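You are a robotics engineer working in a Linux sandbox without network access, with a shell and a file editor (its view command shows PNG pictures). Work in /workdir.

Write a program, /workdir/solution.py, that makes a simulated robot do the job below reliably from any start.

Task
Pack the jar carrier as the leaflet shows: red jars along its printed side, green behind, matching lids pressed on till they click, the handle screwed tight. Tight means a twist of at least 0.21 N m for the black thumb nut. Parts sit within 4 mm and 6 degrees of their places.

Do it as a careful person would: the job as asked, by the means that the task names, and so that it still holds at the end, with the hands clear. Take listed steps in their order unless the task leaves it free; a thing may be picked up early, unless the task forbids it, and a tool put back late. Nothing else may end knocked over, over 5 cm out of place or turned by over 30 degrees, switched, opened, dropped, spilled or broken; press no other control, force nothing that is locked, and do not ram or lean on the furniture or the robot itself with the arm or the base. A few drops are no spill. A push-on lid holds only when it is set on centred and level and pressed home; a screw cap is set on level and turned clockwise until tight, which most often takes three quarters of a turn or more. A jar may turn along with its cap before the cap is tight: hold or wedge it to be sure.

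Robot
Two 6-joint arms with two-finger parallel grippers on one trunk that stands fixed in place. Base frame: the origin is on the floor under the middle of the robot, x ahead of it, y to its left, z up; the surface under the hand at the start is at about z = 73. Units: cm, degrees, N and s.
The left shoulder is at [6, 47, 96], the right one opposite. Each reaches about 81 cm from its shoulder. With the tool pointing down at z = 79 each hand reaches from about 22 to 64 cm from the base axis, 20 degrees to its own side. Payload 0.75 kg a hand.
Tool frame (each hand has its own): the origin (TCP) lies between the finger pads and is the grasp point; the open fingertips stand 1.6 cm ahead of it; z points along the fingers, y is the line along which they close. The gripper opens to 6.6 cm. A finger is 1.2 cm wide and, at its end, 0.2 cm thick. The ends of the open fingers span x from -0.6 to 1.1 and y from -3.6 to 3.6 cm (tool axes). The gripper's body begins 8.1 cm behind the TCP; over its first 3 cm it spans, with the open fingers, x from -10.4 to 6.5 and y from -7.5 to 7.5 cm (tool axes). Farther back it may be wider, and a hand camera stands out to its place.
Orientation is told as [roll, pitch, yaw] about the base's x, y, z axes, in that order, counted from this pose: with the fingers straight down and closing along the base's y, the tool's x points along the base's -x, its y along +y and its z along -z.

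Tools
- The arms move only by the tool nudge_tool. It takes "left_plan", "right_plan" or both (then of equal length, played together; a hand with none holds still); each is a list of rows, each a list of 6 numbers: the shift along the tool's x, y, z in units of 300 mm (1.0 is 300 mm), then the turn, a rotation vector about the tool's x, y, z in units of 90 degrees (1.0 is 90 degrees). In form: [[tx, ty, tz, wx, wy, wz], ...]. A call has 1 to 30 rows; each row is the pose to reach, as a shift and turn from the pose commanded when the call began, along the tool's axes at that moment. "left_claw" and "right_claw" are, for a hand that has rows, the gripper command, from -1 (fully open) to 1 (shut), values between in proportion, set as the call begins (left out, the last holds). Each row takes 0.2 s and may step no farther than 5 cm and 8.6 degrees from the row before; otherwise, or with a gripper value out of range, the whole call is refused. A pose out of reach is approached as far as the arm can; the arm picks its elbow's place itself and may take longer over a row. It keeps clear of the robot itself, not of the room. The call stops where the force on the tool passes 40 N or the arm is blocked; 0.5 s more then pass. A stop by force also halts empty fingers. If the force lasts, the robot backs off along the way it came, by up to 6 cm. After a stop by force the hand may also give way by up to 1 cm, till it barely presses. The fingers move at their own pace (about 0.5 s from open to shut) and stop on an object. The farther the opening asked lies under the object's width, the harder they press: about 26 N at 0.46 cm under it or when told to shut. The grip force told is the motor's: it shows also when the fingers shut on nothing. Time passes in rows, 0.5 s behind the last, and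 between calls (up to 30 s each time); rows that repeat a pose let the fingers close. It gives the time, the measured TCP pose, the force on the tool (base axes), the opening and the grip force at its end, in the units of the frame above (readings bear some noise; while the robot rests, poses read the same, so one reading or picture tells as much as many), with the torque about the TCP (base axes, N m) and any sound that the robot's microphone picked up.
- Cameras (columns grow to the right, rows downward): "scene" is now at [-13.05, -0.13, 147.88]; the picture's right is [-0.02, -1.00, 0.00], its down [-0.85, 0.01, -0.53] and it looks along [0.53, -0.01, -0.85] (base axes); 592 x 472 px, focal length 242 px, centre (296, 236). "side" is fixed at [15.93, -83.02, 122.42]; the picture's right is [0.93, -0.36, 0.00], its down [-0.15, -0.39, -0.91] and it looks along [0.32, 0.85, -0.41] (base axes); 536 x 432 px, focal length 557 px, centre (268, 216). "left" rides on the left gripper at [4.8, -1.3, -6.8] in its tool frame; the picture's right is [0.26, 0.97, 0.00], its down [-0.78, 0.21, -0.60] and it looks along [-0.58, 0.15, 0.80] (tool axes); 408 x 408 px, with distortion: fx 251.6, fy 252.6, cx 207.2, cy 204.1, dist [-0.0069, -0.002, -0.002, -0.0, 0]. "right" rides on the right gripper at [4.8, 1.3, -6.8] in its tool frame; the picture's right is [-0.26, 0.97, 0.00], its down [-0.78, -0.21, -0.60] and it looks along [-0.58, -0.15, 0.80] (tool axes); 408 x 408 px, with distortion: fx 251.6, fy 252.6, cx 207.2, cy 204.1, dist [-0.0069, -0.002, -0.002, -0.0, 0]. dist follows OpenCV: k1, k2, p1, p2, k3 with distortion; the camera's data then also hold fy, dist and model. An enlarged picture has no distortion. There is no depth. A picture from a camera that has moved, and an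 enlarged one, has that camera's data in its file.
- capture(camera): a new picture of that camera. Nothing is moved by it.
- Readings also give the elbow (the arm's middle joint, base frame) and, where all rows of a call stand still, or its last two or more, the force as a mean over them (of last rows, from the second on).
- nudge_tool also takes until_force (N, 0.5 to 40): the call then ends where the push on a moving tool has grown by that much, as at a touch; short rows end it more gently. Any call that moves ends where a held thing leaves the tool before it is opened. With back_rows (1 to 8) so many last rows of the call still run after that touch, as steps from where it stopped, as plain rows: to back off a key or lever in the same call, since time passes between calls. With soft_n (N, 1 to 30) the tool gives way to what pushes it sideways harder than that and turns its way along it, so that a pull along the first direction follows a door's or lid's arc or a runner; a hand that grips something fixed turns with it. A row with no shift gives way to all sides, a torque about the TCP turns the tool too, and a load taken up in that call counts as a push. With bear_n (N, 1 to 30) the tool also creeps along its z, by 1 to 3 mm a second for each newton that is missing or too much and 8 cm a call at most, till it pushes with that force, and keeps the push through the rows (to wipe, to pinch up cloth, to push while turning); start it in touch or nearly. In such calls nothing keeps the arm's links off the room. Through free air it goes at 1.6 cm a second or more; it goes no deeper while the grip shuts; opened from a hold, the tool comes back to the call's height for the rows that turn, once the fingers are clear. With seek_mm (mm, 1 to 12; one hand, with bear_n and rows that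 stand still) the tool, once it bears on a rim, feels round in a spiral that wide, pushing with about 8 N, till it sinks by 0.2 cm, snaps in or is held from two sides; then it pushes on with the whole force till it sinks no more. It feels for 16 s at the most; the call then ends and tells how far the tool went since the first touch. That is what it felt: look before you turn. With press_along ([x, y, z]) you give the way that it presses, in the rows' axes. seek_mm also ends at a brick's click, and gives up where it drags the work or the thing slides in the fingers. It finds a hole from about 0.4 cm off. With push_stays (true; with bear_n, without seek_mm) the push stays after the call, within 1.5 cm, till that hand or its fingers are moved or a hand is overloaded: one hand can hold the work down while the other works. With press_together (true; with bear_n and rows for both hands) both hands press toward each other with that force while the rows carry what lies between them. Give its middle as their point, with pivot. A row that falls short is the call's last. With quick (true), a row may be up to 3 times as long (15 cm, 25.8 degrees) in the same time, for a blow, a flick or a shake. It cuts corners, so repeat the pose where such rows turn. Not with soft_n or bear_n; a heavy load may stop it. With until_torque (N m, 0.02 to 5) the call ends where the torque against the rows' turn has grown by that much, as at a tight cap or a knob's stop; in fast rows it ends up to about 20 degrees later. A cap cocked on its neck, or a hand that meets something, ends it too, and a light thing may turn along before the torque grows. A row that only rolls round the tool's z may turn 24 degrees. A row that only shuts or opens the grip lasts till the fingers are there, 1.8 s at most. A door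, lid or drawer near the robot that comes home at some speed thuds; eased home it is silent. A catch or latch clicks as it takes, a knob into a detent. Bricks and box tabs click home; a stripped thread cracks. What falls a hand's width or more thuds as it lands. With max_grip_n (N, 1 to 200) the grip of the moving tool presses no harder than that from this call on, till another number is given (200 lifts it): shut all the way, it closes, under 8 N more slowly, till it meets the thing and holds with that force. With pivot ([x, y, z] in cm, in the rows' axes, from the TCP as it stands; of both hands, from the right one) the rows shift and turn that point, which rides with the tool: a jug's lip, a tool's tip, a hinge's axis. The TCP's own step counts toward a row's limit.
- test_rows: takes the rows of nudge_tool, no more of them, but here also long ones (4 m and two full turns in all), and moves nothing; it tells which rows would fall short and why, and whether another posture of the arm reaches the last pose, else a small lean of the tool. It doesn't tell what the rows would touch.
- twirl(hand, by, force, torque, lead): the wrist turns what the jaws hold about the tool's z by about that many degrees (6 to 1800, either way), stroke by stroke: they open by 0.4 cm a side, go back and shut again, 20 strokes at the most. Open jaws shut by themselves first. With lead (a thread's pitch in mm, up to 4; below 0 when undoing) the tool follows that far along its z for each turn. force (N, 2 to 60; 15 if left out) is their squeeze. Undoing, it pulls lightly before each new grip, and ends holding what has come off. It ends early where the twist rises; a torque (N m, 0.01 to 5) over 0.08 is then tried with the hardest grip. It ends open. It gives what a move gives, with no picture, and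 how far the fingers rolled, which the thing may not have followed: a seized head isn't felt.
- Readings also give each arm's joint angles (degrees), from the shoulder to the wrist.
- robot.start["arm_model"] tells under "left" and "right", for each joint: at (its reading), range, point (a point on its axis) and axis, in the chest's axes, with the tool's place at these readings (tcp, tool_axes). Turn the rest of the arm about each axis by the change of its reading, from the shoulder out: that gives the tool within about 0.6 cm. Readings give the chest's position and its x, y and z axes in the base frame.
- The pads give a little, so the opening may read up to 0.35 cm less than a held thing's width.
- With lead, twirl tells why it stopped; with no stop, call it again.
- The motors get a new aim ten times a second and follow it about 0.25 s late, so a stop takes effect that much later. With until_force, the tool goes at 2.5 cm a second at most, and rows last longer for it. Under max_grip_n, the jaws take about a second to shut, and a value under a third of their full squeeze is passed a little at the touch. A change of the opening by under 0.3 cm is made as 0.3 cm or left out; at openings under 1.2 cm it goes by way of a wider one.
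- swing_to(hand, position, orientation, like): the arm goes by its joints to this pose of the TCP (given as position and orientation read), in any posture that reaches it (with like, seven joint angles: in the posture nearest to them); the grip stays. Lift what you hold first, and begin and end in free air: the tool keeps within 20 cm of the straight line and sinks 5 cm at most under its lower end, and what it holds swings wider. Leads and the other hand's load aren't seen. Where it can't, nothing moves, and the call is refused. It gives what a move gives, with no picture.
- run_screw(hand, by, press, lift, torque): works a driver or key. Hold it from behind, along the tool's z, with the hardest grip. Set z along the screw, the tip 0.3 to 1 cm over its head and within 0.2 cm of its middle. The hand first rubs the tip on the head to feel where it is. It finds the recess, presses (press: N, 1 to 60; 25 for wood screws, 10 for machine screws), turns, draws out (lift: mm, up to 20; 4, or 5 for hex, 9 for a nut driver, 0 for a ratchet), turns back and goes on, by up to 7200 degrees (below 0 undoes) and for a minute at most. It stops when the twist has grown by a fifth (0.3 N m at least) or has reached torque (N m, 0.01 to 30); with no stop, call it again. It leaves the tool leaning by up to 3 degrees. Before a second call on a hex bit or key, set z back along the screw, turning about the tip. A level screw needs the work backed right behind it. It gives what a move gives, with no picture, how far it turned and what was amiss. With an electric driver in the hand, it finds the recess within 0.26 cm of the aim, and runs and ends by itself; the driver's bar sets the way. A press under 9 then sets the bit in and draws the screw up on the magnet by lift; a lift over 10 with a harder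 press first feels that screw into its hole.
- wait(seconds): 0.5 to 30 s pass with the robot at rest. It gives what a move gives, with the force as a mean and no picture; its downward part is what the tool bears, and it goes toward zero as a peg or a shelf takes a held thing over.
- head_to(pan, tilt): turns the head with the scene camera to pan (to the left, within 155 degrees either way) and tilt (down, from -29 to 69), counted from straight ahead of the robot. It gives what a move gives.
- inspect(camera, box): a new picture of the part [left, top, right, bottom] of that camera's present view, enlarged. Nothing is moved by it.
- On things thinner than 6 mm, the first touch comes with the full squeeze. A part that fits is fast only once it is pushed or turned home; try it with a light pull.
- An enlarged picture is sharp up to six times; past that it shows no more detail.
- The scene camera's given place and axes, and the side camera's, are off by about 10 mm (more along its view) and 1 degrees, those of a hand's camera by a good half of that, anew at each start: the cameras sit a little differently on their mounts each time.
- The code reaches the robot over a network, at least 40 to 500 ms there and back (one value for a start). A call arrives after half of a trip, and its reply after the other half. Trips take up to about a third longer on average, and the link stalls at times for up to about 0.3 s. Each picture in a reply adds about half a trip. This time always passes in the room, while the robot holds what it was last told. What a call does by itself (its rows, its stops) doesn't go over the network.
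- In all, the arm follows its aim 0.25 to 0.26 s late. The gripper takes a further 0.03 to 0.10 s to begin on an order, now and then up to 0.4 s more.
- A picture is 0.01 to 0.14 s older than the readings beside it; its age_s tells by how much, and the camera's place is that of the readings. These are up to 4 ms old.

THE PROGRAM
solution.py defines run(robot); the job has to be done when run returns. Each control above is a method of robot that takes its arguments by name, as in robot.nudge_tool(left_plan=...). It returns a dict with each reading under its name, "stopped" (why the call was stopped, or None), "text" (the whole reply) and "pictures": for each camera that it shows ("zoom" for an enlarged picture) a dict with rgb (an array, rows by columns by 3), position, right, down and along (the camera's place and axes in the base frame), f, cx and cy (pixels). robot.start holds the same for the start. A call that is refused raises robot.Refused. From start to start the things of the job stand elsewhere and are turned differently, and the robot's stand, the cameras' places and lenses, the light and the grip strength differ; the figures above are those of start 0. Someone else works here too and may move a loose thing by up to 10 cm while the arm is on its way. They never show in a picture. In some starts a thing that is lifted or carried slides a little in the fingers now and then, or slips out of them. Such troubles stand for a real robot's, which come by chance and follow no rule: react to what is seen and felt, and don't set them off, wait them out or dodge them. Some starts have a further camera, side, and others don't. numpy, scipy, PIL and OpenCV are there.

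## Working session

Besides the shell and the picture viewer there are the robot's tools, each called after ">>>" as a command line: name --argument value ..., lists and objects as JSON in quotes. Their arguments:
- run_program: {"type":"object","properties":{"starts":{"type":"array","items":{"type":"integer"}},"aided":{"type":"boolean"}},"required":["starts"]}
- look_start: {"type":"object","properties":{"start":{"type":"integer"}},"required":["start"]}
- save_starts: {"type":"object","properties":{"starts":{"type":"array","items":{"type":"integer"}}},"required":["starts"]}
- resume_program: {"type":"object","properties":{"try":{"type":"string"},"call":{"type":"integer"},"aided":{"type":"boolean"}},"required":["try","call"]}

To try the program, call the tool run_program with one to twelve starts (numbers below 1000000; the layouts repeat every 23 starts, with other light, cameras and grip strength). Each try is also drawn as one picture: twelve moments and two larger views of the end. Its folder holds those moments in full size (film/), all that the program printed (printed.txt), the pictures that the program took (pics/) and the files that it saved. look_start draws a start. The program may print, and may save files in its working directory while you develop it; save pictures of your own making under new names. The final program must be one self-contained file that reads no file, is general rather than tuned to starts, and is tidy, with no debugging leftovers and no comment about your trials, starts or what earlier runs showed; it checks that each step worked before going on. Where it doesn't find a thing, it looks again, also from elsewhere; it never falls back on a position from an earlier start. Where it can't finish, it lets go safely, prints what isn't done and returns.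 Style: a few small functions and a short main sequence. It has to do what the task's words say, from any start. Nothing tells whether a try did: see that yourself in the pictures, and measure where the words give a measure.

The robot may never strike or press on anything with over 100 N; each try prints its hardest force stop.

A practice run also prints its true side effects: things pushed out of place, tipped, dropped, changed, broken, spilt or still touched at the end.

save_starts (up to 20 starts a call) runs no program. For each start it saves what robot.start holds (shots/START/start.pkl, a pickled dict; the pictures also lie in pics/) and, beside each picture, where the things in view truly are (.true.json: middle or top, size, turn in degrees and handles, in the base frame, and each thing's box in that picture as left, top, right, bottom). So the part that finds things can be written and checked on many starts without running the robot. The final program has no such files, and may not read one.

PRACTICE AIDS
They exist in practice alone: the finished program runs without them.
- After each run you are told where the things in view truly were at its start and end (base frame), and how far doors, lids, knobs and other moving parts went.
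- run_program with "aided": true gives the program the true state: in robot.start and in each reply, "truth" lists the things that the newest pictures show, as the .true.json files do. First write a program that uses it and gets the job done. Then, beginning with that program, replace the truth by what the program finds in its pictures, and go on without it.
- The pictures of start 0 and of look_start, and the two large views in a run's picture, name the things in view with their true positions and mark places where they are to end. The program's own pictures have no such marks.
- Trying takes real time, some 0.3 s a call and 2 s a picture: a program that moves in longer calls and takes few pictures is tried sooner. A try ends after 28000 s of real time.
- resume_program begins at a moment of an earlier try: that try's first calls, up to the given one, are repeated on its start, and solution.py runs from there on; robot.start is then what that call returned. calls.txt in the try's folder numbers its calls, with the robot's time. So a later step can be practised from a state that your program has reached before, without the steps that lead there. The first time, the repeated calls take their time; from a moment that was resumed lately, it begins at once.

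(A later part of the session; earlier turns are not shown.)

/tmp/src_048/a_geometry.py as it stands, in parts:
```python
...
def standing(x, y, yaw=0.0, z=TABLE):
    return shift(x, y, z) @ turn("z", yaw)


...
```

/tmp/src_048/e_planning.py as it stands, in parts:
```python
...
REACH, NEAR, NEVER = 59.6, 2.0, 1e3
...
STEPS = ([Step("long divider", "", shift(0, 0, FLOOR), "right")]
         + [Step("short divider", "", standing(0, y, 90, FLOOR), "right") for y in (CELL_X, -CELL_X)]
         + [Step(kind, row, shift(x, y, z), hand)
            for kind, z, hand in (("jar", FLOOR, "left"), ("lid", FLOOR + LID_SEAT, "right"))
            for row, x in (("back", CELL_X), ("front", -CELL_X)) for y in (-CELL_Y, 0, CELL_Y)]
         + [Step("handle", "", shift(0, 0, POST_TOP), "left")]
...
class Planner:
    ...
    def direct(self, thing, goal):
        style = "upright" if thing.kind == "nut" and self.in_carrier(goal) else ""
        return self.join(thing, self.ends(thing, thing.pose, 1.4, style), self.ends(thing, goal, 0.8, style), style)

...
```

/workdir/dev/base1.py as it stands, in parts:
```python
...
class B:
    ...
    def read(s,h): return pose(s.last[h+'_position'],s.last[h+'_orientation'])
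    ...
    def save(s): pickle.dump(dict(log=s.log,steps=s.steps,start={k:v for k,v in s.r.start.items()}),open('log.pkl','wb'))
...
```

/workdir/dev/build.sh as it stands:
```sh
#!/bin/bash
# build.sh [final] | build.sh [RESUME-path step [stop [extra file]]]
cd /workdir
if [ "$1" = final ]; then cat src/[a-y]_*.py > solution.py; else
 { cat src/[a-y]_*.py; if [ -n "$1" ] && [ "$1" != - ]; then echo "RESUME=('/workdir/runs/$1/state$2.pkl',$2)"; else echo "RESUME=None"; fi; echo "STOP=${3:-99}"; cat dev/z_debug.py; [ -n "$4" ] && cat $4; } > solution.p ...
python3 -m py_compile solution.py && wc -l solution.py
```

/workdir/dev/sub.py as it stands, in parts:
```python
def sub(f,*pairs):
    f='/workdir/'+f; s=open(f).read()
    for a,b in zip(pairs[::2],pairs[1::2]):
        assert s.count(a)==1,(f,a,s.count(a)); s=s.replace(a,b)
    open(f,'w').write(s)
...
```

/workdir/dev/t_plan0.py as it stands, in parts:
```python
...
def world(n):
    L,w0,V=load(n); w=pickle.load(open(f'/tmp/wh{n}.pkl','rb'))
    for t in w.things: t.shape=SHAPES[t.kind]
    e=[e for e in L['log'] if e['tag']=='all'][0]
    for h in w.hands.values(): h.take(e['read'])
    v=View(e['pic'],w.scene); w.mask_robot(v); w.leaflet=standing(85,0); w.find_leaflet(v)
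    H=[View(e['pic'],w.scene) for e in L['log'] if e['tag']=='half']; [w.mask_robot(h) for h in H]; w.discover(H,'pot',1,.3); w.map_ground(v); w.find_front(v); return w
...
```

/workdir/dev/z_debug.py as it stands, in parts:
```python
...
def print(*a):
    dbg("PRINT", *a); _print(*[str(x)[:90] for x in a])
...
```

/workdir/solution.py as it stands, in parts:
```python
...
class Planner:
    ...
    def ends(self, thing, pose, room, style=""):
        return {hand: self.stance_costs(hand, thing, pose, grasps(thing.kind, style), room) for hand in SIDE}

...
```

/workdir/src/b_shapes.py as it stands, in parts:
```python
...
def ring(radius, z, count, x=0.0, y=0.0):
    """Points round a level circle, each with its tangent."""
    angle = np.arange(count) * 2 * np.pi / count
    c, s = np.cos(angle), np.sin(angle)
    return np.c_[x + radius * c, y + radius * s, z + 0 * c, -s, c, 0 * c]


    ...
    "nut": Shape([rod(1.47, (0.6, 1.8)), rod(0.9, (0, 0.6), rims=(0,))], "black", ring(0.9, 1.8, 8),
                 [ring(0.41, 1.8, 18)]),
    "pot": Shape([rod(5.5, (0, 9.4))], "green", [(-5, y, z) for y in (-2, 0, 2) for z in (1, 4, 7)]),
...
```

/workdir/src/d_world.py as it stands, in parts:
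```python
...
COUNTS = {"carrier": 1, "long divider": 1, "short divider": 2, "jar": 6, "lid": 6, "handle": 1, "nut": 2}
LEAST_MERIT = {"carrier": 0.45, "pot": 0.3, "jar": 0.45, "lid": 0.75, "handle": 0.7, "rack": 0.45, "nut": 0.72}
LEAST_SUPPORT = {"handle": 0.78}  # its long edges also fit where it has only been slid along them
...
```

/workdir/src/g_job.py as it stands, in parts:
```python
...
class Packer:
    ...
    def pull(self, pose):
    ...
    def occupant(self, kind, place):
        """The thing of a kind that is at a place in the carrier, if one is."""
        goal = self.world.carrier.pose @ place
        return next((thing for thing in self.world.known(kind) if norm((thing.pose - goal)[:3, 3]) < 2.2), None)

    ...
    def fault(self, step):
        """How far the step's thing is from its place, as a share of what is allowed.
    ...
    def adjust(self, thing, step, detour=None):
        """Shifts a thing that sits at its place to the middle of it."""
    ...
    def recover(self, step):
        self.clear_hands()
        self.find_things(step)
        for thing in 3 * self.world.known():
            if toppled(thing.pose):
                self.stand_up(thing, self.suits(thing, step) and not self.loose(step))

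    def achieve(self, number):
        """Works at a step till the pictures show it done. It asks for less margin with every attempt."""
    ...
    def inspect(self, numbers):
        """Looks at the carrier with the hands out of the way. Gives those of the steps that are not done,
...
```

```bash
cd /workdir; export OMP_NUM_THREADS=1 OPENBLAS_NUM_THREADS=1; python3 - <<'E'
exec(open('dev/sub.py').read())
sub('src/b_shapes.py','[ring(0.41, 1.8, 18)]','[ring(0.4, 1.8, 14)]')
sub('src/d_world.py','"nut": 0.72}','"nut": 0.68}')
E
grep -H "STEP 16" runs/046_start*/log.txt; cat > dev/x_post.py <<'E'

def resumed(p, k):
    vars(p.world).setdefault("row_colours", {"front": "red", "back": "green"})
    dbg("INSPECT0", p.inspect(set()))
    c = p.world.carrier
    for move in (standing(0, 3.0, -4, 0), standing(0, -3.0, 4, 0)):
        try:
            pose = c.pose @ move; plan = p.planner.direct(c, pose)
            dbg("TEST PULL", plan.cost, plan.hand, plan.grasp and plan.grasp.tool[:3, 3])
            if plan.cost < NEVER: p.pull(pose)
        except Trouble as t: print("pull trouble", t)
    dbg("INSPECT1", p.inspect(set()))
    for n in (9, 13):
        try:
            dbg("TEST ADJUST", n); p.adjust(p.occupant("lid", STEPS[n].place), STEPS[n])
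        except Trouble as t: print("adjust trouble", t); p.recover(STEPS[n])
    dbg("INSPECT2", p.inspect(set()))
    for n in (16, 17): p.achieve(n)
    dbg("INSPECT3", p.inspect({1, 2, 16, 17}))
    print([str(s) for s in STEPS if p.fault(s) > 1])
E
```

```text
runs/046_start112/log.txt: 565  974.8 STEP 16  nut
runs/046_start113/log.txt: 532  967.9 STEP 16  nut
runs/046_start114/log.txt: 526 1058.5 STEP 16  nut
runs/046_start115/log.txt: 515  823.7 STEP 16  nut
runs/046_start116/log.txt: 575 1034.8 STEP 16  nut
runs/046_start117/log.txt: 488  805.4 STEP 16  nut
runs/046_start118/log.txt: 530  891.2 STEP 16  nut
runs/046_start119/log.txt: 475  909.2 STEP 16  nut
runs/046_start120/log.txt: 685 1253.6 STEP 16  nut
runs/046_start121/log.txt: 471  851.3 STEP 16  nut
runs/046_start122/log.txt: 505  902.9 STEP 16  nut
runs/046_start123/log.txt: 519  854.8 STEP 16  nut
```

```bash
cd /workdir; export OMP_NUM_THREADS=1 OPENBLAS_NUM_THREADS=1; dev/build.sh - 0 99; python3 dev/smoke.py 9 2>&1 | tail -3; dev/build.sh 046_start121 16 99 dev/x_post.py
```

```text
2512 solution.py
The carrier is packed.
calls 498 sim 492.0 real 58
2532 solution.py
```

>>> resume_program --try "046_start121" --call 471 --aided true

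```text
start 121: the program ran to its end; ended at 1374 s after 259 calls; force stops 0; side effects: none; picture: runs/050_start121/film.png
truly, at the start (base frame, cm): jar carrier middle [53.5, -1.7, 80.5], turned -97.0 degrees; long divider middle [47.1, -30.3, 75.4], turned -78.0 degrees; short divider middle [40.3, -31.7, 75.4], turned -78.0 degrees; short divider middle [43.7, -31.0, 75.4], turned -78.0 degrees; smooth paste jar middle [38.5, 10.8, 76.4], turned -59.0 degrees; smooth paste jar middle [49.1, 17.4, 76.4], turned -87.0 degrees; smooth paste jar middle [60.5, 15.3, 76.4], turned -71.0 degrees; crunchy paste jar middle [38.5, 21.7, 76.4], turned -99.0 degrees; crunchy paste jar middle [49.0, 24.6, 76.4], turned -83.0 degrees; crunchy paste jar middle [59.8, 25.6, 76.4], turned -98.0 degrees; carrier handle middle [53.0, 31.5, 73.8], turned 0.0 degrees; red jar lid middle [54.6, -19.5, 73.7], turned -96.0 degrees; red jar lid middle [54.0, -26.6, 73.7], turned -90.0 degrees; red jar lid middle [54.9, -35.4, 73.7], turned -90.0 degrees; green jar lid middle [62.5, -18.3, 73.7], turned -90.0 degrees; green jar lid middle [71.5, -27.7, 73.7], turned -86.0 degrees
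truly, at the end (base frame, cm): jar carrier middle [41.2, -0.8, 80.5], turned -100.0 degrees; long divider middle [41.2, -0.9, 75.6], turned -100.0 degrees; short divider middle [40.7, -4.2, 75.6], turned -10.0 degrees; short divider middle [41.8, 2.4, 75.6], turned -10.0 degrees; smooth paste jar middle [36.9, -6.8, 77.2], turned -53.0 degrees; smooth paste jar middle [38.0, -0.1, 77.2], turned -65.0 degrees; smooth paste jar middle [39.2, 6.3, 77.2], turned -65.0 degrees; crunchy paste jar middle [44.4, -1.2, 77.2], turned -125.0 degrees; crunchy paste jar middle [45.7, 5.2, 77.2], turned -78.0 degrees; crunchy paste jar middle [43.4, -8.0, 77.2], turned 178.0 degrees; carrier handle middle [41.2, -0.8, 85.6], turned -99.0 degrees; red jar lid middle [36.9, -6.8, 80.3], turned 180.0 degrees; red jar lid middle [38.0, -0.1, 80.3], turned -84.0 degrees; red jar lid middle [39.2, 6.3, 80.3], turned 5.0 degrees; green jar lid middle [44.4, -1.2, 80.3], turned 5.0 degrees; green jar lid middle [45.7, 5.2, 80.3], turned -51.0 degrees
adjust trouble the red lid sits badly and is out of reach
[]
calls 730 sim 1373.6 real 698
```

```bash
cd /workdir; grep -E "INSPECT|TEST|PULL|PICK|SCREW|PRINT|TRUE|FIT_NUT|REFOUND" runs/050_start121/log.txt | cut -c1-190; echo; awk '/TEST PULL/{f=1} /INSPECT1/{f=0} f' runs/050_start121/log.txt | grep -E "move|grip|look" | cut -c1-200; grep -E "look.*(left|right).*nut .*tilt" runs/050_start121/log.txt | cut -c1-140 | tail -12
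```

```text
 472    0.0 INSPECT [] [0.07 0.08 0.08 0.22 0.49 0.25 0.2  0.27 0.27 0.21 0.5  0.27 0.21 0.25 0.31 0.18  inf  inf]
 472    0.0 INSPECT0 []
 472    0.0 TEST PULL 8.631909197581477 right [  0.  -10.4   9.6]
 472    0.0 PULL [42.42  3.34 73.02]
 484  873.7 TEST PULL 8.823356128970035 right [  0.  -10.4   9.6]
 484  873.7 PULL [42.16 -0.71 73.  ]
 498  900.4 INSPECT [] [0.06 0.08 0.08 0.22 0.49 0.26 0.15 0.32 0.31 0.19 0.53 0.27 0.15 0.29 0.34 0.14  inf  inf]
 498  900.4 INSPECT1 []
 498  900.4 TEST ADJUST 9
 498  900.4 PICK green lid right at [44.38 -7.08] cost 12.4 lean 15 tcp [-0.11  0.    1.96]
 511  921.4 TEST ADJUST 13
 511  921.4 PRINT adjust trouble the red lid sits badly and is out of reach
 517  931.1 INSPECT [] [0.09 0.08 0.06 0.36 0.51 0.27 0.12 0.33 0.31 0.35 0.54 0.28 0.13 0.31 0.35 0.13  inf  inf]
 517  931.1 INSPECT2 []
 517  931.1 PICK nut left at [35.02 29.24] cost 1.4 lean 0 tcp [-0.    0.    2.15]
 529  952.5 FIT_NUT carrier [-0.   10.55 13.4 ]
 551  996.8  SCREW (23,) twist 0.0 nut z 14.13
 561 1016.2  SCREW (23,) twist 0.0 nut z 14.02
 570 1037.6  SCREW (23,) twist 0.0 nut z 13.91
 579 1055.7  SCREW (23,) twist 0.0 nut z 13.81
 588 1075.2  SCREW (23,) twist 0.0 nut z 13.70
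 596 1101.1  SCREW (7,) twist 0.0 nut z 13.59
 609 1131.3  SCREW (7,) twist 0.37 nut z 13.47
 614 1136.8 PICK nut right at [ 37.3  -13.79] cost 4.9 lean 38 tcp [-0.65  0.    2.2 ]
 635 1181.1 PICK nut right at [ 54.13 -18.86] cost 0.8 lean 0 tcp [-0.    0.    2.15]
 645 1198.2 FIT_NUT carrier [ -0.   -10.55  13.4 ]
 662 1228.1  SCREW (23,) twist 0.0 nut z 14.10
 672 1248.8  SCREW (23,) twist 0.0 nut z 14.05
 681 1267.6  SCREW (23,) twist 0.0 nut z 13.97
 690 1286.2  SCREW (23,) twist 0.0 nut z 13.86
 699 1304.4  SCREW (23,) twist 0.0 nut z 13.73
 709 1331.5  SCREW (7,) twist 0.0 nut z 13.62
 722 1361.5  SCREW (7,) twist 0.37 nut z 13.52
 727 1367.5    TRUE carrier [41.2, -0.8, 80.5] -10.0 believed [41.17 -0.72] -9.5
 727 1367.5    TRUE long divider [ 0.02 -0.1   2.6 ] yaw 0.0 tilt 0 [73.8, 77.4]
 727 1367.5    TRUE short divider [ 0.1  -3.44  2.6 ] yaw 90.0 tilt 0 [73.8, 77.4]
 727 1367.5    TRUE short divider [0.04 3.26 2.6 ] yaw 90.0 tilt 0 [73.8, 77.4]
 727 1367.5    TRUE smooth paste jar [-3.19 -6.66  4.2 ] yaw 47.0 tilt 0 [73.8, 80.6]
 727 1367.5    TRUE smooth paste jar [-3.27  0.13  4.2 ] yaw 35.0 tilt 0 [73.8, 80.6]
 727 1367.5    TRUE smooth paste jar [-3.2   6.64  4.2 ] yaw 35.0 tilt 0 [73.8, 80.6]
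 727 1367.5    TRUE crunchy paste jar [3.22 0.16 4.2 ] yaw -25.0 tilt 0 [73.8, 80.6]
 727 1367.5    TRUE crunchy paste jar [3.39 6.69 4.2 ] yaw 22.0 tilt 0 [73.8, 80.6]
 727 1367.5    TRUE crunchy paste jar [ 3.42 -6.71  4.2 ] yaw 278.0 tilt 0 [73.8, 80.6]
 727 1367.5    TRUE carrier handle [ 0.   0.  12.6] yaw 1.0 tilt 0 [84.8, 86.4]
 727 1367.5    TRUE red jar lid [-3.19 -6.66  7.3 ] yaw 280.0 tilt 0 [79.5, 81.0]
 727 1367.5    TRUE red jar lid [-3.27  0.13  7.3 ] yaw 16.0 tilt 0 [79.5, 81.0]
 727 1367.5    TRUE red jar lid [-3.2   6.64  7.3 ] yaw 105.0 tilt 0 [79.5, 81.0]
 727 1367.5    TRUE green jar lid [3.22 0.16 7.3 ] yaw 105.0 tilt 0 [79.5, 81.0]
 727 1367.5    TRUE green jar lid [3.39 6.69 7.3 ] yaw 49.0 tilt 0 [79.5, 81.0]
 730 1373.6 INSPECT [] [0.1  0.09 0.06 0.21 0.55 0.21 0.06 0.35 0.27 0.25 0.56 0.25 0.1  0.33 0.3  0.14 0.09 0.07]
 730 1373.6 INSPECT3 []
 730 1373.6 PRINT []
 730 1373.6 PRINT calls 730 sim 1373.6 real 698

 473  856.9  move r [8] to [40.55 -9.92 90.  ] lean 0 err [-0.08 -0.03 -0.68] 0.9 dq [-0.03  0.9  -0.23  0.2   0.24 -0.26] F [-3.2, -4.5, 0.2] w 3.59
 474  856.9   look#2 scene mean 0.86 n18 carrier 0.93 d[-0.01 -0.    0.  ] 
 475  856.9   look#3 right mean 0.85 n8  LOW nut:0.46
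 476  860.4  move r [1, 2] to [40.53 -9.91 88.4 ] lean 0 err [-0.   -0.03 -0.15] 0.3 dq [-0.03  0.14  0.04  0.03 -0.05 -0.33] F [0.5, 0.0, 1.5] w 3.59
 477  860.4   look#4 right mean 0.86 n9 carrier 0.87 d[-0.01 -0.01 -0.01] LOW nut:0.43
 478  865.1  move r [1, 11] to [40.58 -9.93 82.64] lean 0 err [-0.09 -0.01 -0.23] 0.3 dq [ 0.08  0.14  0.23 -0.03 -0.26 -0.17] F [1.1, 0.4, 1.8] w 3.59
 479  866.6  grip r (0,) w 2.38 f 27.1 F [-0.6, -0.7, 2.7]
 480  869.0  move r [7] to [40.15 -6.84 82.38] lean 0 err [ 0.57 -1.11 -0.02] 0.9 dq [-1.1  -0.35  0.71 -0.44  0.46 -0.78] F [-5.2, -11.8, 7.1] w 2.38
 481  871.4  grip r (3.38,) w 3.36 f 0.1 F [-1.7, -0.8, 0.2]
 482  873.7  move r [7] to [40.68 -8.   87.86] lean 1 err [-0.17 -0.13 -0.4 ] 0.6 dq [ 0.04  0.24  0.37  0.03 -0.01  0.1 ] F [0.4, -0.1, -1.0] w 3.36
 483  873.7   look#5 scene mean 0.83 n17 carrier 0.85 d[-0.24  0.15  0.  ] LOW green lid:0.45
 484  873.7   look#6 right mean 0.90 n9  
 485  879.0  move r [2, 1, 1] to [40.72 -7.97 90.  ] lean 0 err [0.01 0.17 0.1 ] 0.4 dq [ 0.03  0.03 -0.25  0.24 -0.07  0.06] F [1.1, 0.6, 1.6] w 3.67
 486  879.0   look#7 scene mean 0.87 n17 carrier 0.87 d[-0.01  0.    0.  ] 
 487  879.0   look#8 right mean 0.91 n8  
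 488  882.3  move r [1, 3] to [40.71 -7.96 88.4 ] lean 0 err [0.04 0.02 0.08] 0.4 dq [-0.11 -0.19  0.19  0.25 -0.3   0.02] F [-0.7, 1.1, 0.8] w 3.67
 489  882.3   look#9 right mean 0.93 n7 carrier 0.84 d[-0.01  0.01 -0.01] 
 490  887.3  move r [1, 12] to [40.71 -7.95 82.61] lean 0 err [ 0.04 -0.01  0.08] 0.3 dq [ 0.01  0.01 -0.19 -0.15  0.24 -0.23] F [0.7, 1.0, 1.5] w 3.67
 491  888.8  grip r (0,) w 2.38 f 26.9 F [1.1, -0.7, 3.8]
 492  891.2  move r [7] to [ 40.87 -11.04  82.67] lean 0 err [-0.36  0.65 -0.02] 0.5 dq [ 0.71  0.15 -0.25  0.28 -0.32  0.36] F [4.2, 7.5, -1.5] w 2.38
 493  893.1  grip r (3.38,) w 3.36 f 0.1 F [-1.2, -0.6, 0.2]
 494  895.5  move r [7] to [ 40.5  -10.41  88.16] lean 0 err [-0.07 -0.11 -0.05] 0.2 dq [ 0.01 -0.11  0.31 -0.11 -0.03  0.1 ] F [0.2, -0.5, -2.3] w 3.36
 495  895.5   look#10 scene mean 0.86 n16 carrier 0.89 d[ 0.11 -0.06  0.01] 
 496  895.5   look#11 right mean 0.88 n9  
 497  900.4  move r [1, 8] to [ 30. -38. 100.] lean 40 err [-0.05 -0.11  0.62] 1.2 dq [-0.17 -1.1  -0.48 -0.43  0.49  0.13] F [1.7, 0.9, 0.7] w 3.36
 498  900.4   look#12 scene mean 0.82 n18 carrier 0.89 d[ 0.02 -0.02  0.  ]; green jar 0.69 d[-0.    0.01  0.  ]; red jar 0.67 d[0.01 0.02 0.  ] 
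 529  952.5   look#27 left mean 0.74 n9 nut 0.68 d[ 0.04 -0.13 -0.02] tilt 1.5 
 532  958.6   look#29 left mean 0.78 n10 nut 0.68 d[0.   0.01 0.  ] tilt 0.5 
 535  961.7   look#31 left mean 0.78 n10 nut 0.70 d[ 0.  0. -0.] tilt 0.5 
 629 1171.8   look#53 right mean 0.73 n1 nut 0.73 d[-0.15  0.    0.12] tilt 0.8 
 645 1198.2   look#60 right mean 0.79 n8 nut 0.70 d[ 0.03  0.11 -0.08] tilt 0.2 
 648 1202.3   look#62 right mean 0.85 n9 nut 0.79 d[ 0.01  0.02 -0.02] tilt 0.4 
```

```bash
cd /workdir; dev/build.sh final; md5sum solution.py; rm -rf /tmp/src_051; cp -r src /tmp/src_051; grep -nE "open\(|pickle|dbg|truth|DBG" solution.py; awk 'length>130' solution.py | wc -l
```

```text
2388 solution.py
2976bed417e906e5b9bc7b5740c3152e  solution.py
3
```

>>> run_program --starts '[146,147,148,149,150,151,152,153,154,155]'

```text
start 146: the program ran to its end; ended at 1470 s after 728 calls; force stops 0; side effects: none; picture: runs/051_start146/film.png
truly, at the start (base frame, cm): jar carrier middle [52.9, -5.2, 80.5], turned -92.0 degrees; long divider middle [46.9, -35.2, 75.4], turned -98.0 degrees; short divider middle [40.0, -34.3, 75.4], turned -98.0 degrees; short divider middle [43.4, -34.8, 75.4], turned -98.0 degrees; smooth paste jar middle [42.1, 12.6, 76.4], turned -85.0 degrees; smooth paste jar middle [53.5, 12.5, 76.4], turned -10.0 degrees; smooth paste jar middle [61.5, 11.1, 76.4], turned -101.0 degrees; crunchy paste jar middle [39.0, 20.6, 76.4], turned -79.0 degrees; crunchy paste jar middle [52.9, 20.2, 76.4], turned -83.0 degrees; crunchy paste jar middle [72.2, 15.9, 76.4], turned -59.0 degrees; carrier handle middle [58.4, 26.4, 73.8], turned 2.0 degrees; red jar lid middle [52.3, -21.5, 73.7], turned -86.0 degrees; red jar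 lid middle [54.7, -30.3, 73.7], turned -84.0 degrees; red jar lid middle [55.4, -40.3, 73.7], turned -105.0 degrees; green jar lid middle [62.3, -21.7, 73.7], turned -91.0 degrees; green jar lid middle [63.6, -31.7, 73.7], turned -82.0 degrees
truly, at the end (base frame, cm): jar carrier middle [40.8, -1.8, 80.5], turned -94.0 degrees; long divider middle [40.8, -1.8, 75.6], turned -94.0 degrees; short divider middle [41.1, 1.5, 75.6], turned 175.0 degrees; short divider middle [40.6, -5.1, 75.6], turned 176.0 degrees; smooth paste jar middle [37.6, -1.5, 77.2], turned -104.0 degrees; smooth paste jar middle [37.2, -8.2, 77.2], turned -43.0 degrees; smooth paste jar middle [38.0, 5.2, 77.2], turned -96.0 degrees; crunchy paste jar middle [44.3, -2.0, 77.2], turned -82.0 degrees; crunchy paste jar middle [43.7, -8.6, 77.2], turned -148.0 degrees; crunchy paste jar middle [44.7, 4.5, 77.2], turned -25.0 degrees; carrier handle middle [40.9, -1.8, 85.6], turned -94.0 degrees; red jar lid middle [37.2, -8.2, 80.3], turned -150.0 degrees; red jar lid middle [37.6, -1.5, 80.3], turned -58.0 degrees; red jar lid middle [38.0, 5.2, 80.3], turned -27.0 degrees; green jar lid middle [44.3, -2.0, 80.3], turned -65.0 degrees; green jar lid middle [44.7, 4.5, 80.3], turned 4.0 degrees
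The carrier is packed.

start 147: the program ran to its end; ended at 1411 s after 677 calls; force stops 0; side effects: none; picture: runs/051_start147/film.png
truly, at the start (base frame, cm): jar carrier middle [52.0, 5.2, 80.5], turned -90.0 degrees; long divider middle [42.6, -22.9, 75.4], turned -98.0 degrees; short divider middle [35.6, -21.9, 75.4], turned -98.0 degrees; short divider middle [39.1, -22.4, 75.4], turned -98.0 degrees; smooth paste jar middle [38.3, 22.0, 76.4], turned -118.0 degrees; smooth paste jar middle [53.6, 21.5, 76.4], turned -80.0 degrees; smooth paste jar middle [60.8, 20.8, 76.4], turned -92.0 degrees; crunchy paste jar middle [43.9, 30.7, 76.4], turned -104.0 degrees; crunchy paste jar middle [52.8, 30.9, 76.4], turned -97.0 degrees; crunchy paste jar middle [63.1, 29.1, 76.4], turned -94.0 degrees; carrier handle middle [53.0, 36.5, 73.8], turned 0.0 degrees; red jar lid middle [50.5, -12.6, 73.7], turned -76.0 degrees; red jar lid middle [55.6, -21.1, 73.7], turned -90.0 degrees; red jar lid middle [51.6, -31.6, 73.7], turned -69.0 degrees; green jar lid middle [61.7, -12.7, 73.7], turned -110.0 degrees; green jar lid middle [62.5, -21.4, 73.7], turned -91.0 degrees
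truly, at the end (base frame, cm): jar carrier middle [41.0, 2.7, 80.5], turned -95.0 degrees; long divider middle [41.0, 2.6, 75.6], turned -95.0 degrees; short divider middle [40.7, -0.7, 75.6], turned 177.0 degrees; short divider middle [41.2, 5.9, 75.6], turned 177.0 degrees; smooth paste jar middle [37.7, 3.1, 77.2], turned -137.0 degrees; smooth paste jar middle [37.2, -3.6, 77.2], turned -100.0 degrees; smooth paste jar middle [38.2, 9.6, 77.2], turned -6.0 degrees; crunchy paste jar middle [44.5, 2.5, 77.2], turned -153.0 degrees; crunchy paste jar middle [44.0, -4.1, 77.2], turned -178.0 degrees; crunchy paste jar middle [44.8, 9.2, 77.2], turned -24.0 degrees; carrier handle middle [41.1, 2.7, 85.6], turned -94.0 degrees; red jar lid middle [37.7, 3.1, 80.3], turned -126.0 degrees; red jar lid middle [37.2, -3.6, 80.3], turned -154.0 degrees; red jar lid middle [38.2, 9.6, 80.3], turned 31.0 degrees; green jar lid middle [44.5, 2.5, 80.3], turned -69.0 degrees; green jar lid middle [44.0, -4.1, 80.3], turned -66.0 degrees
The carrier is packed.

start 148: the program ran to its end; ended at 1268 s after 681 calls; force stops 0; side effects: none; picture: runs/051_start148/film.png
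truly, at the start (base frame, cm): jar carrier middle [54.3, -1.5, 80.5], turned -91.0 degrees; long divider middle [45.0, -28.3, 75.4], turned -91.0 degrees; short divider middle [38.0, -28.1, 75.4], turned -91.0 degrees; short divider middle [41.5, -28.2, 75.4], turned -91.0 degrees; smooth paste jar middle [40.0, 3.4, 76.4], turned -57.0 degrees; smooth paste jar middle [50.4, 16.6, 76.4], turned 114.0 degrees; smooth paste jar middle [60.5, 14.6, 76.4], turned -95.0 degrees; crunchy paste jar middle [39.9, 23.9, 76.4], turned -95.0 degrees; crunchy paste jar middle [50.4, 25.7, 76.4], turned -91.0 degrees; crunchy paste jar middle [63.1, 25.2, 76.4], turned 177.0 degrees; carrier handle middle [53.0, 31.5, 73.8], turned 0.0 degrees; red jar lid middle [55.5, -17.5, 73.7], turned -91.0 degrees; red jar lid middle [51.9, -27.2, 73.7], turned -92.0 degrees; red jar lid middle [51.9, -35.7, 73.7], turned -100.0 degrees; green jar lid middle [62.5, -18.3, 73.7], turned -90.0 degrees; green jar lid middle [60.6, -26.9, 73.7], turned -88.0 degrees
truly, at the end (base frame, cm): jar carrier middle [40.5, -2.2, 80.5], turned -94.0 degrees; long divider middle [40.4, -2.3, 75.6], turned -94.0 degrees; short divider middle [40.7, 1.1, 75.6], turned 175.0 degrees; short divider middle [40.2, -5.6, 75.6], turned 175.0 degrees; smooth paste jar middle [37.6, 4.6, 77.2], turned 44.0 degrees; smooth paste jar middle [37.3, -1.9, 77.2], turned 94.0 degrees; smooth paste jar middle [36.7, -8.5, 77.2], turned -98.0 degrees; crunchy paste jar middle [44.1, 4.1, 77.2], turned -69.0 degrees; crunchy paste jar middle [43.8, -2.6, 77.2], turned -140.0 degrees; crunchy paste jar middle [43.2, -9.0, 77.2], turned 97.0 degrees; carrier handle middle [40.4, -2.3, 85.6], turned -95.0 degrees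; red jar lid middle [36.7, -8.5, 80.3], turned -142.0 degrees; red jar lid middle [37.3, -1.9, 80.3], turned -66.0 degrees; red jar lid middle [37.6, 4.6, 80.3], turned 15.0 degrees; green jar lid middle [43.8, -2.6, 80.3], turned -80.0 degrees; green jar lid middle [43.2, -9.0, 80.3], turned -48.0 degrees
The carrier is packed.

start 149: the program ran to its end; ended at 1638 s after 774 calls; force stops 0; side effects: none; picture: runs/051_start149/film.png
truly, at the start (base frame, cm): jar carrier middle [57.0, 7.7, 80.5], turned -93.0 degrees; long divider middle [43.6, -14.9, 75.4], turned -90.0 degrees; short divider middle [36.6, -14.9, 75.4], turned -90.0 degrees; short divider middle [40.1, -14.9, 75.4], turned -90.0 degrees; smooth paste jar middle [39.7, 17.8, 76.4], turned -79.0 degrees; smooth paste jar middle [53.0, 26.8, 76.4], turned -89.0 degrees; smooth paste jar middle [61.2, 25.3, 76.4], turned -91.0 degrees; crunchy paste jar middle [45.9, 29.8, 76.4], turned -102.0 degrees; crunchy paste jar middle [54.3, 33.7, 76.4], turned -88.0 degrees; crunchy paste jar middle [71.0, 34.7, 76.4], turned -167.0 degrees; carrier handle middle [52.1, 41.0, 73.8], turned 3.0 degrees; red jar lid middle [44.3, 0.2, 73.7], turned -112.0 degrees; red jar lid middle [50.3, -12.3, 73.7], turned -89.0 degrees; red jar lid middle [54.1, -26.2, 73.7], turned 173.0 degrees; green jar lid middle [61.5, -9.7, 73.7], turned -92.0 degrees; green jar lid middle [62.9, -17.1, 73.7], turned -95.0 degrees
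truly, at the end (base frame, cm): jar carrier middle [41.0, 3.9, 80.5], turned -92.0 degrees; long divider middle [41.0, 3.9, 75.6], turned -92.0 degrees; short divider middle [41.1, 7.2, 75.6], turned -3.0 degrees; short divider middle [41.0, 0.5, 75.6], turned 178.0 degrees; smooth paste jar middle [37.7, -2.8, 77.2], turned -81.0 degrees; smooth paste jar middle [37.8, 4.1, 77.2], turned -105.0 degrees; smooth paste jar middle [37.8, 10.8, 77.2], turned -2.0 degrees; crunchy paste jar middle [44.2, -2.7, 77.2], turned -118.0 degrees; crunchy paste jar middle [44.5, 3.8, 77.2], turned -176.0 degrees; crunchy paste jar middle [44.6, 10.4, 77.2], turned -62.0 degrees; carrier handle middle [40.9, 4.0, 85.6], turned -92.0 degrees; red jar lid middle [37.7, -2.8, 80.3], turned -174.0 degrees; red jar lid middle [37.8, 4.1, 80.3], turned -105.0 degrees; red jar lid middle [37.8, 10.8, 80.3], turned -67.0 degrees; green jar lid middle [44.6, 10.4, 80.3], turned -48.0 degrees; green jar lid middle [44.5, 3.8, 80.3], turned -66.0 degrees
Looking again: stopped in row 7 (left hand): the held thing left the tool; the commanded pose is now the measured one
The carrier is packed.

start 150: the program ran to its end; ended at 1593 s after 776 calls; force stops 0; side effects: none; picture: runs/051_start150/film.png
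truly, at the start (base frame, cm): jar carrier middle [51.9, 2.9, 80.5], turned -88.0 degrees; long divider middle [44.0, -22.9, 75.4], turned -107.0 degrees; short divider middle [37.3, -20.9, 75.4], turned -107.0 degrees; short divider middle [40.7, -21.9, 75.4], turned -107.0 degrees; smooth paste jar middle [45.3, 21.0, 76.4], turned -85.0 degrees; smooth paste jar middle [53.1, 19.8, 76.4], turned -80.0 degrees; smooth paste jar middle [61.0, 21.4, 76.4], turned -82.0 degrees; crunchy paste jar middle [38.7, 29.1, 76.4], turned -95.0 degrees; crunchy paste jar middle [49.6, 30.4, 76.4], turned -78.0 degrees; crunchy paste jar middle [68.1, 30.7, 76.4], turned -86.0 degrees; carrier handle middle [54.8, 36.4, 73.8], turned -1.0 degrees; red jar lid middle [55.2, -13.8, 73.7], turned -86.0 degrees; red jar lid middle [51.5, -21.8, 73.7], turned -97.0 degrees; red jar lid middle [53.6, -30.7, 73.7], turned 137.0 degrees; green jar lid middle [64.0, -13.2, 73.7], turned -83.0 degrees; green jar lid middle [64.4, -21.2, 73.7], turned -83.0 degrees
truly, at the end (base frame, cm): jar carrier middle [41.1, 0.2, 80.5], turned -88.0 degrees; long divider middle [41.1, 0.3, 75.6], turned -88.0 degrees; short divider middle [40.9, 3.5, 75.6], turned -178.0 degrees; short divider middle [41.2, -2.9, 75.6], turned -177.0 degrees; smooth paste jar middle [37.8, 0.2, 77.2], turned -97.0 degrees; smooth paste jar middle [38.2, -6.5, 77.2], turned -106.0 degrees; smooth paste jar middle [37.6, 6.9, 77.2], turned 27.0 degrees; crunchy paste jar middle [44.5, 0.4, 77.2], turned -167.0 degrees; crunchy paste jar middle [44.8, -6.1, 77.2], turned 179.0 degrees; crunchy paste jar middle [44.2, 7.1, 77.2], turned -89.0 degrees; carrier handle middle [41.1, 0.3, 85.6], turned -88.0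 degrees; red jar lid middle [37.6, 6.9, 80.3], turned -37.0 degrees; red jar lid middle [38.2, -6.5, 80.3], turned -153.0 degrees; red jar lid middle [37.8, 0.2, 80.3], turned 141.0 degrees; green jar lid middle [44.2, 7.1, 80.3], turned -30.0 degrees; green jar lid middle [44.8, -6.1, 80.3], turned -67.0 degrees
Looking again: the fingers did not close on the green lid
The carrier is packed.

start 151: the program ran to its end; ended at 1318 s after 733 calls; force stops 0; side effects: none; picture: runs/051_start151/film.png
truly, at the start (base frame, cm): jar carrier middle [52.1, 10.4, 80.5], turned -91.0 degrees; long divider middle [44.0, -13.9, 75.4], turned -69.0 degrees; short divider middle [37.5, -16.3, 75.4], turned -69.0 degrees; short divider middle [40.7, -15.1, 75.4], turned -69.0 degrees; smooth paste jar middle [38.7, 20.5, 76.4], turned -67.0 degrees; smooth paste jar middle [49.4, 27.1, 76.4], turned -82.0 degrees; smooth paste jar middle [64.2, 21.8, 76.4], turned -99.0 degrees; crunchy paste jar middle [38.2, 35.3, 76.4], turned -91.0 degrees; crunchy paste jar middle [51.0, 34.7, 76.4], turned -104.0 degrees; crunchy paste jar middle [68.1, 35.6, 76.4], turned -72.0 degrees; carrier handle middle [53.0, 41.5, 73.8], turned 0.0 degrees; red jar lid middle [55.4, -8.3, 73.7], turned -83.0 degrees; red jar lid middle [52.4, -16.7, 73.7], turned -85.0 degrees; red jar lid middle [52.8, -25.4, 73.7], turned -69.0 degrees; green jar lid middle [63.2, -8.1, 73.7], turned -100.0 degrees; green jar lid middle [60.5, -15.8, 73.7], turned -91.0 degrees
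truly, at the end (base frame, cm): jar carrier middle [41.2, 5.8, 80.5], turned -92.0 degrees; long divider middle [41.2, 5.7, 75.6], turned -92.0 degrees; short divider middle [41.1, 2.4, 75.6], turned 178.0 degrees; short divider middle [41.4, 9.1, 75.6], turned 178.0 degrees; smooth paste jar middle [38.0, 5.8, 77.2], turned -70.0 degrees; smooth paste jar middle [37.7, -0.7, 77.2], turned -114.0 degrees; smooth paste jar middle [38.2, 12.5, 77.2], turned -114.0 degrees; crunchy paste jar middle [44.5, -0.9, 77.2], turned 163.0 degrees; crunchy paste jar middle [44.7, 5.7, 77.2], turned -135.0 degrees; crunchy paste jar middle [44.8, 12.3, 77.2], turned -177.0 degrees; carrier handle middle [41.3, 5.7, 85.6], turned -92.0 degrees; red jar lid middle [38.2, 12.5, 80.3], turned -114.0 degrees; red jar lid middle [37.7, -0.7, 80.3], turned -147.0 degrees; red jar lid middle [38.0, 5.8, 80.3], turned -72.0 degrees; green jar lid middle [44.7, 5.7, 80.3], turned -131.0 degrees; green jar lid middle [44.5, -0.9, 80.3], turned -92.0 degrees
The carrier is packed.

start 152: the program ran to its end; ended at 1257 s after 670 calls; force stops 0; side effects: none; picture: runs/051_start152/film.png
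truly, at the start (base frame, cm): jar carrier middle [57.5, -1.4, 80.5], turned -95.0 degrees; long divider middle [47.9, -25.2, 75.4], turned -94.0 degrees; short divider middle [40.9, -24.7, 75.4], turned -94.0 degrees; short divider middle [44.4, -24.9, 75.4], turned -94.0 degrees; smooth paste jar middle [42.7, 14.8, 76.4], turned -70.0 degrees; smooth paste jar middle [53.9, 17.3, 76.4], turned -93.0 degrees; smooth paste jar middle [64.2, 17.3, 76.4], turned -89.0 degrees; crunchy paste jar middle [36.3, 23.2, 76.4], turned -99.0 degrees; crunchy paste jar middle [45.8, 22.6, 76.4], turned -99.0 degrees; crunchy paste jar middle [60.8, 24.6, 76.4], turned -90.0 degrees; carrier handle middle [54.0, 30.4, 73.8], turned -2.0 degrees; red jar lid middle [55.0, -18.9, 73.7], turned -91.0 degrees; red jar lid middle [54.8, -26.6, 73.7], turned -92.0 degrees; red jar lid middle [55.2, -36.6, 73.7], turned -92.0 degrees; green jar lid middle [62.3, -18.3, 73.7], turned -92.0 degrees; green jar lid middle [62.0, -27.0, 73.7], turned -92.0 degrees
truly, at the end (base frame, cm): jar carrier middle [40.4, -0.5, 80.5], turned -90.0 degrees; long divider middle [40.4, -0.4, 75.6], turned -90.0 degrees; short divider middle [40.4, 2.9, 75.6], turned 180.0 degrees; short divider middle [40.3, -3.8, 75.6], turned 180.0 degrees; smooth paste jar middle [37.2, -0.4, 77.2], turned -55.0 degrees; smooth paste jar middle [37.1, -6.9, 77.2], turned -108.0 degrees; smooth paste jar middle [37.2, 6.1, 77.2], turned -90.0 degrees; crunchy paste jar middle [43.9, 6.4, 77.2], turned -84.0 degrees; crunchy paste jar middle [43.8, -0.4, 77.2], turned -114.0 degrees; crunchy paste jar middle [43.8, -7.1, 77.2], turned -150.0 degrees; carrier handle middle [40.3, -0.4, 85.6], turned -90.0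 degrees; red jar lid middle [37.1, -6.9, 80.3], turned -166.0 degrees; red jar lid middle [37.2, -0.4, 80.3], turned -77.0 degrees; red jar lid middle [37.2, 6.1, 80.3], turned 28.0 degrees; green jar lid middle [43.8, -0.4, 80.3], turned 12.0 degrees; green jar lid middle [43.8, -7.1, 80.3], turned 43.0 degrees
Looking again: the green lid is not where it was
The carrier is packed.

start 153: the program ran to its end; ended at 1609 s after 885 calls; force stops 0; side effects: none; picture: runs/051_start153/film.png
truly, at the start (base frame, cm): jar carrier middle [56.7, 7.8, 80.5], turned -89.0 degrees; long divider middle [43.8, -7.5, 75.4], turned -72.0 degrees; short divider middle [37.1, -9.7, 75.4], turned -72.0 degrees; short divider middle [40.5, -8.6, 75.4], turned -72.0 degrees; smooth paste jar middle [44.3, 25.1, 76.4], turned -115.0 degrees; smooth paste jar middle [54.8, 24.7, 76.4], turned -91.0 degrees; smooth paste jar middle [62.9, 25.2, 76.4], turned -85.0 degrees; crunchy paste jar middle [41.3, 33.7, 76.4], turned -74.0 degrees; crunchy paste jar middle [52.0, 34.1, 76.4], turned -111.0 degrees; crunchy paste jar middle [61.3, 35.8, 76.4], turned -78.0 degrees; carrier handle middle [55.6, 42.0, 73.8], turned 1.0 degrees; red jar lid middle [52.5, -9.7, 73.7], turned -87.0 degrees; red jar lid middle [52.5, -17.4, 73.7], turned -101.0 degrees; red jar lid middle [55.0, -25.9, 73.7], turned -70.0 degrees; green jar lid middle [61.5, -8.4, 73.7], turned -99.0 degrees; green jar lid middle [61.1, -16.2, 73.7], turned -85.0 degrees
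truly, at the end (base frame, cm): jar carrier middle [44.3, 18.5, 80.5], turned -91.0 degrees; long divider middle [44.3, 18.4, 75.6], turned -91.0 degrees; short divider middle [44.4, 21.8, 75.6], turned -1.0 degrees; short divider middle [44.3, 15.2, 75.6], turned 0.0 degrees; smooth paste jar middle [41.0, 11.8, 77.2], turned -101.0 degrees; smooth paste jar middle [41.1, 18.5, 77.2], turned -33.0 degrees; smooth paste jar middle [41.1, 25.2, 77.2], turned -25.0 degrees; crunchy paste jar middle [47.8, 24.9, 77.2], turned 44.0 degrees; crunchy paste jar middle [47.8, 18.3, 77.2], turned -174.0 degrees; crunchy paste jar middle [47.4, 11.8, 77.2], turned -171.0 degrees; carrier handle middle [44.3, 18.4, 85.6], turned -91.0 degrees; red jar lid middle [41.0, 11.8, 80.3], turned -149.0 degrees; red jar lid middle [41.1, 18.5, 80.3], turned -13.0 degrees; red jar lid middle [41.1, 25.2, 80.3], turned 110.0 degrees; green jar lid middle [47.4, 11.8, 80.3], turned -86.0 degrees; green jar lid middle [47.8, 18.3, 80.3], turned -25.0 degrees
Looking again: the fingers did not close on the handle
The carrier is packed.

start 154: the program ran to its end; ended at 1186 s after 710 calls; force stops 0; side effects: none; picture: runs/051_start154/film.png
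truly, at the start (base frame, cm): jar carrier middle [50.6, -1.4, 80.5], turned -82.0 degrees; long divider middle [44.3, -25.0, 75.4], turned -108.0 degrees; short divider middle [37.7, -22.8, 75.4], turned -108.0 degrees; short divider middle [41.0, -23.9, 75.4], turned -108.0 degrees; smooth paste jar middle [41.3, 16.9, 76.4], turned -103.0 degrees; smooth paste jar middle [53.7, 15.2, 76.4], turned -86.0 degrees; smooth paste jar middle [63.6, 8.3, 76.4], turned -93.0 degrees; crunchy paste jar middle [42.7, 24.9, 76.4], turned -89.0 degrees; crunchy paste jar middle [50.9, 24.7, 76.4], turned 89.0 degrees; crunchy paste jar middle [58.2, 22.5, 76.4], turned -94.0 degrees; carrier handle middle [53.3, 31.5, 73.8], turned -2.0 degrees; red jar lid middle [53.7, -19.8, 73.7], turned -89.0 degrees; red jar lid middle [54.2, -27.2, 73.7], turned -86.0 degrees; red jar lid middle [55.6, -34.3, 73.7], turned 2.0 degrees; green jar lid middle [61.6, -19.0, 73.7], turned 68.0 degrees; green jar lid middle [63.6, -26.9, 73.7], turned -95.0 degrees
truly, at the end (base frame, cm): jar carrier middle [41.8, -1.2, 80.5], turned -85.0 degrees; long divider middle [41.7, -1.2, 75.6], turned -85.0 degrees; short divider middle [41.4, 2.0, 75.6], turned -175.0 degrees; short divider middle [42.0, -4.6, 75.6], turned -174.0 degrees; smooth paste jar middle [38.4, -1.6, 77.2], turned -98.0 degrees; smooth paste jar middle [39.1, -8.1, 77.2], turned -81.0 degrees; smooth paste jar middle [37.8, 5.2, 77.2], turned -103.0 degrees; crunchy paste jar middle [45.0, -1.0, 77.2], turned -99.0 degrees; crunchy paste jar middle [44.5, 5.6, 77.2], turned 78.0 degrees; crunchy paste jar middle [45.8, -7.6, 77.2], turned -133.0 degrees; carrier handle middle [41.7, -1.2, 85.6], turned -85.0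 degrees; red jar lid middle [39.1, -8.1, 80.3], turned -174.0 degrees; red jar lid middle [38.4, -1.6, 80.3], turned -95.0 degrees; red jar lid middle [37.8, 5.2, 80.3], turned 38.0 degrees; green jar lid middle [45.0, -1.0, 80.3], turned 89.0 degrees; green jar lid middle [45.8, -7.6, 80.3], turned -45.0 degrees
Looking again: the green jar is not where it was
The carrier is packed.

start 155: the program ran to its end; ended at 1148 s after 680 calls; force stops 0; side effects: none; picture: runs/051_start155/film.png
truly, at the start (base frame, cm): jar carrier middle [52.9, -1.9, 80.5], turned -86.0 degrees; long divider middle [48.0, -30.3, 75.4], turned -89.0 degrees; short divider middle [41.0, -30.4, 75.4], turned -89.0 degrees; short divider middle [44.5, -30.3, 75.4], turned -89.0 degrees; smooth paste jar middle [44.1, 14.2, 76.4], turned -88.0 degrees; smooth paste jar middle [51.3, 15.9, 76.4], turned 4.0 degrees; smooth paste jar middle [58.8, 16.4, 76.4], turned -89.0 degrees; crunchy paste jar middle [39.9, 24.1, 76.4], turned -76.0 degrees; crunchy paste jar middle [50.0, 23.8, 76.4], turned -75.0 degrees; crunchy paste jar middle [70.9, 20.5, 76.4], turned -69.0 degrees; carrier handle middle [51.8, 31.4, 73.8], turned 0.0 degrees; red jar lid middle [54.2, -18.4, 73.7], turned -90.0 degrees; red jar lid middle [55.2, -27.0, 73.7], turned -93.0 degrees; red jar lid middle [54.1, -36.6, 73.7], turned -84.0 degrees; green jar lid middle [62.5, -18.3, 73.7], turned -90.0 degrees; green jar lid middle [62.5, -26.6, 73.7], turned -90.0 degrees
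truly, at the end (base frame, cm): jar carrier middle [40.7, -2.4, 80.5], turned -91.0 degrees; long divider middle [40.7, -2.5, 75.6], turned -91.0 degrees; short divider middle [40.8, 0.8, 75.6], turned 179.0 degrees; short divider middle [40.6, -5.8, 75.6], turned 179.0 degrees; smooth paste jar middle [37.4, 4.3, 77.2], turned 31.0 degrees; smooth paste jar middle [37.5, -2.5, 77.2], turned -25.0 degrees; smooth paste jar middle [37.2, -9.1, 77.2], turned -135.0 degrees; crunchy paste jar middle [43.9, -9.0, 77.2], turned -155.0 degrees; crunchy paste jar middle [44.1, -2.4, 77.2], turned -105.0 degrees; crunchy paste jar middle [44.1, 4.2, 77.2], turned -10.0 degrees; carrier handle middle [40.8, -2.3, 85.6], turned -91.0 degrees; red jar lid middle [37.5, -2.5, 80.3], turned -46.0 degrees; red jar lid middle [37.2, -9.1, 80.3], turned -154.0 degrees; red jar lid middle [37.4, 4.3, 80.3], turned 20.0 degrees; green jar lid middle [43.9, -9.0, 80.3], turned -151.0 degrees; green jar lid middle [44.1, -2.4, 80.3], turned 13.0 degrees
Looking again: stopped in row 5 (left hand): the held thing left the tool; the commanded pose is now the measured one
The carrier is packed.
```

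```bash
cd /workdir; md5sum solution.py runs/051_start146/solution.py; cat dev/measure.py; python3 dev/measure.py <<'E'
146: 40.8 -1.8 -94 | 37.6 -1.5 37.2 -8.2 38.0 5.2 44.3 -2.0 43.7 -8.6 44.7 4.5 | 41.1 1.5 175 40.6 -5.1 176
147: 41.0 2.7 -95 | 37.7 3.1 37.2 -3.6 38.2 9.6 44.5 2.5 44.0 -4.1 44.8 9.2 | 40.7 -0.7 177 41.2 5.9 177
148: 40.5 -2.2 -94 | 37.6 4.6 37.3 -1.9 36.7 -8.5 44.1 4.1 43.8 -2.6 43.2 -9.0 | 40.7 1.1 175 40.2 -5.6 175
149: 41.0 3.9 -92 | 37.7 -2.8 37.8 4.1 37.8 10.8 44.2 -2.7 44.5 3.8 44.6 10.4 | 41.1 7.2 -3 41.0 0.5 178
150: 41.1 0.2 -88 | 37.8 0.2 38.2 -6.5 37.6 6.9 44.5 0.4 44.8 -6.1 44.2 7.1 | 40.9 3.5 -178 41.2 -2.9 -177
151: 41.2 5.8 -92 | 38.0 5.8 37.7 -0.7 38.2 12.5 44.5 -0.9 44.7 5.7 44.8 12.3 | 41.1 2.4 178 41.4 9.1 178
152: 40.4 -0.5 -90 | 37.2 -0.4 37.1 -6.9 37.2 6.1 43.9 6.4 43.8 -0.4 43.8 -7.1 | 40.4 2.9 180 40.3 -3.8 180
153: 44.3 18.5 -91 | 41.0 11.8 41.1 18.5 41.1 25.2 47.8 24.9 47.8 18.3 47.4 11.8 | 44.4 21.8 -1 44.3 15.2 0
154: 41.8 -1.2 -85 | 38.4 -1.6 39.1 -8.1 37.8 5.2 45.0 -1.0 44.5 5.6 45.8 -7.6 | 41.4 2.0 -175 42.0 -4.6 -174
155: 40.7 -2.4 -91 | 37.4 4.3 37.5 -2.5 37.2 -9.1 43.9 -9.0 44.1 -2.4 44.1 4.2 | 40.8 0.8 179 40.6 -5.8 179
E
python3 - <<'E'
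from PIL import Image, ImageDraw
import glob
W,H=480,400
im=Image.new('RGB',(W*4,H*3))
for i,s in enumerate(range(146,156)):
    f=sorted(glob.glob(f'runs/051_start{s}/pics/*_zoom.png'),key=lambda f:int(f.split('/')[-1].split('_')[0]))[-1]
    p=Image.open(f).convert('RGB'); p.thumbnail((W,H))
    ImageDraw.Draw(p).text((4,4),f'{s} {f.split("/")[-1]}',fill=(255,255,0))
    im.paste(p,((i%4)*W,(i//4)*H))
im.save('/tmp/ends.png')
E
```

```text
2976bed417e906e5b9bc7b5740c3152e  solution.py
2976bed417e906e5b9bc7b5740c3152e  runs/051_start146/solution.py
# reads "start: cx cy yaw | kind x y [yaw] ..." lines and tells the worst offsets in the carrier's frame
import sys, numpy as np
for line in sys.stdin:
    if not line.strip(): continue
    name, rest = line.split(':'); c, jars, shorts = [np.array(p.split(), float) for p in rest.split('|')]
    a = np.radians(c[2] + 90); R = np.array([[np.cos(a), -np.sin(a)], [np.sin(a), np.cos(a)]])
    J = (jars.reshape(-1, 2) - c[:2]) @ R
    cells = np.array([(x, y) for x in (-3.3, 3.3) for y in (-6.6, 0, 6.6)])
    e = [min(np.linalg.norm(j - cells[3 * (k // 3):3 * (k // 3) + 3], axis=1)) for k, j in enumerate(J)]
    S = shorts.reshape(-1, 3); P = (S[:, :2] - c[:2]) @ R
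    print(name, 'jars', np.round(e, 2), 'shorts', np.round(np.hypot(P[:, 0], np.abs(P[:, 1]) - 3.3), 2), ((S[:, 2] - c[2]) % 180 - 90).round())
146 jars [0.12 0.16 0.19 0.21 0.07 0.16] shorts [0.07 0.03] [-1.  0.]
147 jars [0.11 0.06 0.1  0.23 0.29 0.22] shorts [0.11 0.12] [2. 2.]
148 jars [0.07 0.12 0.07 0.16 0.17 0.13] shorts [0.03 0.13] [-1. -1.]
149 jars [0.32 0.13 0.23 0.17 0.2  0.07] shorts [0.02 0.15] [-1.  0.]
150 jars [0.12 0.17 0.22 0.13 0.25 0.19] shorts [0.08 0.2 ] [0. 1.]
151 jars [0.15 0.03 0.07 0.23 0.2  0.07] shorts [0.1  0.08] [0. 0.]
152 jars [0.14 0.2  0.1  0.36 0.14 0.1 ] shorts [0.1 0.1] [0. 0.]
153 jars [0.2  0.11 0.05 0.17 0.25 0.09] shorts [0.04 0.06] [0. 1.]
154 jars [0.16 0.04 0.18 0.12 0.06 0.18] shorts [0.14 0.14] [0. 1.]
155 jars [0.12 0.19 0.18 0.06 0.12 0.06] shorts [0.11 0.11] [0. 0.]
```

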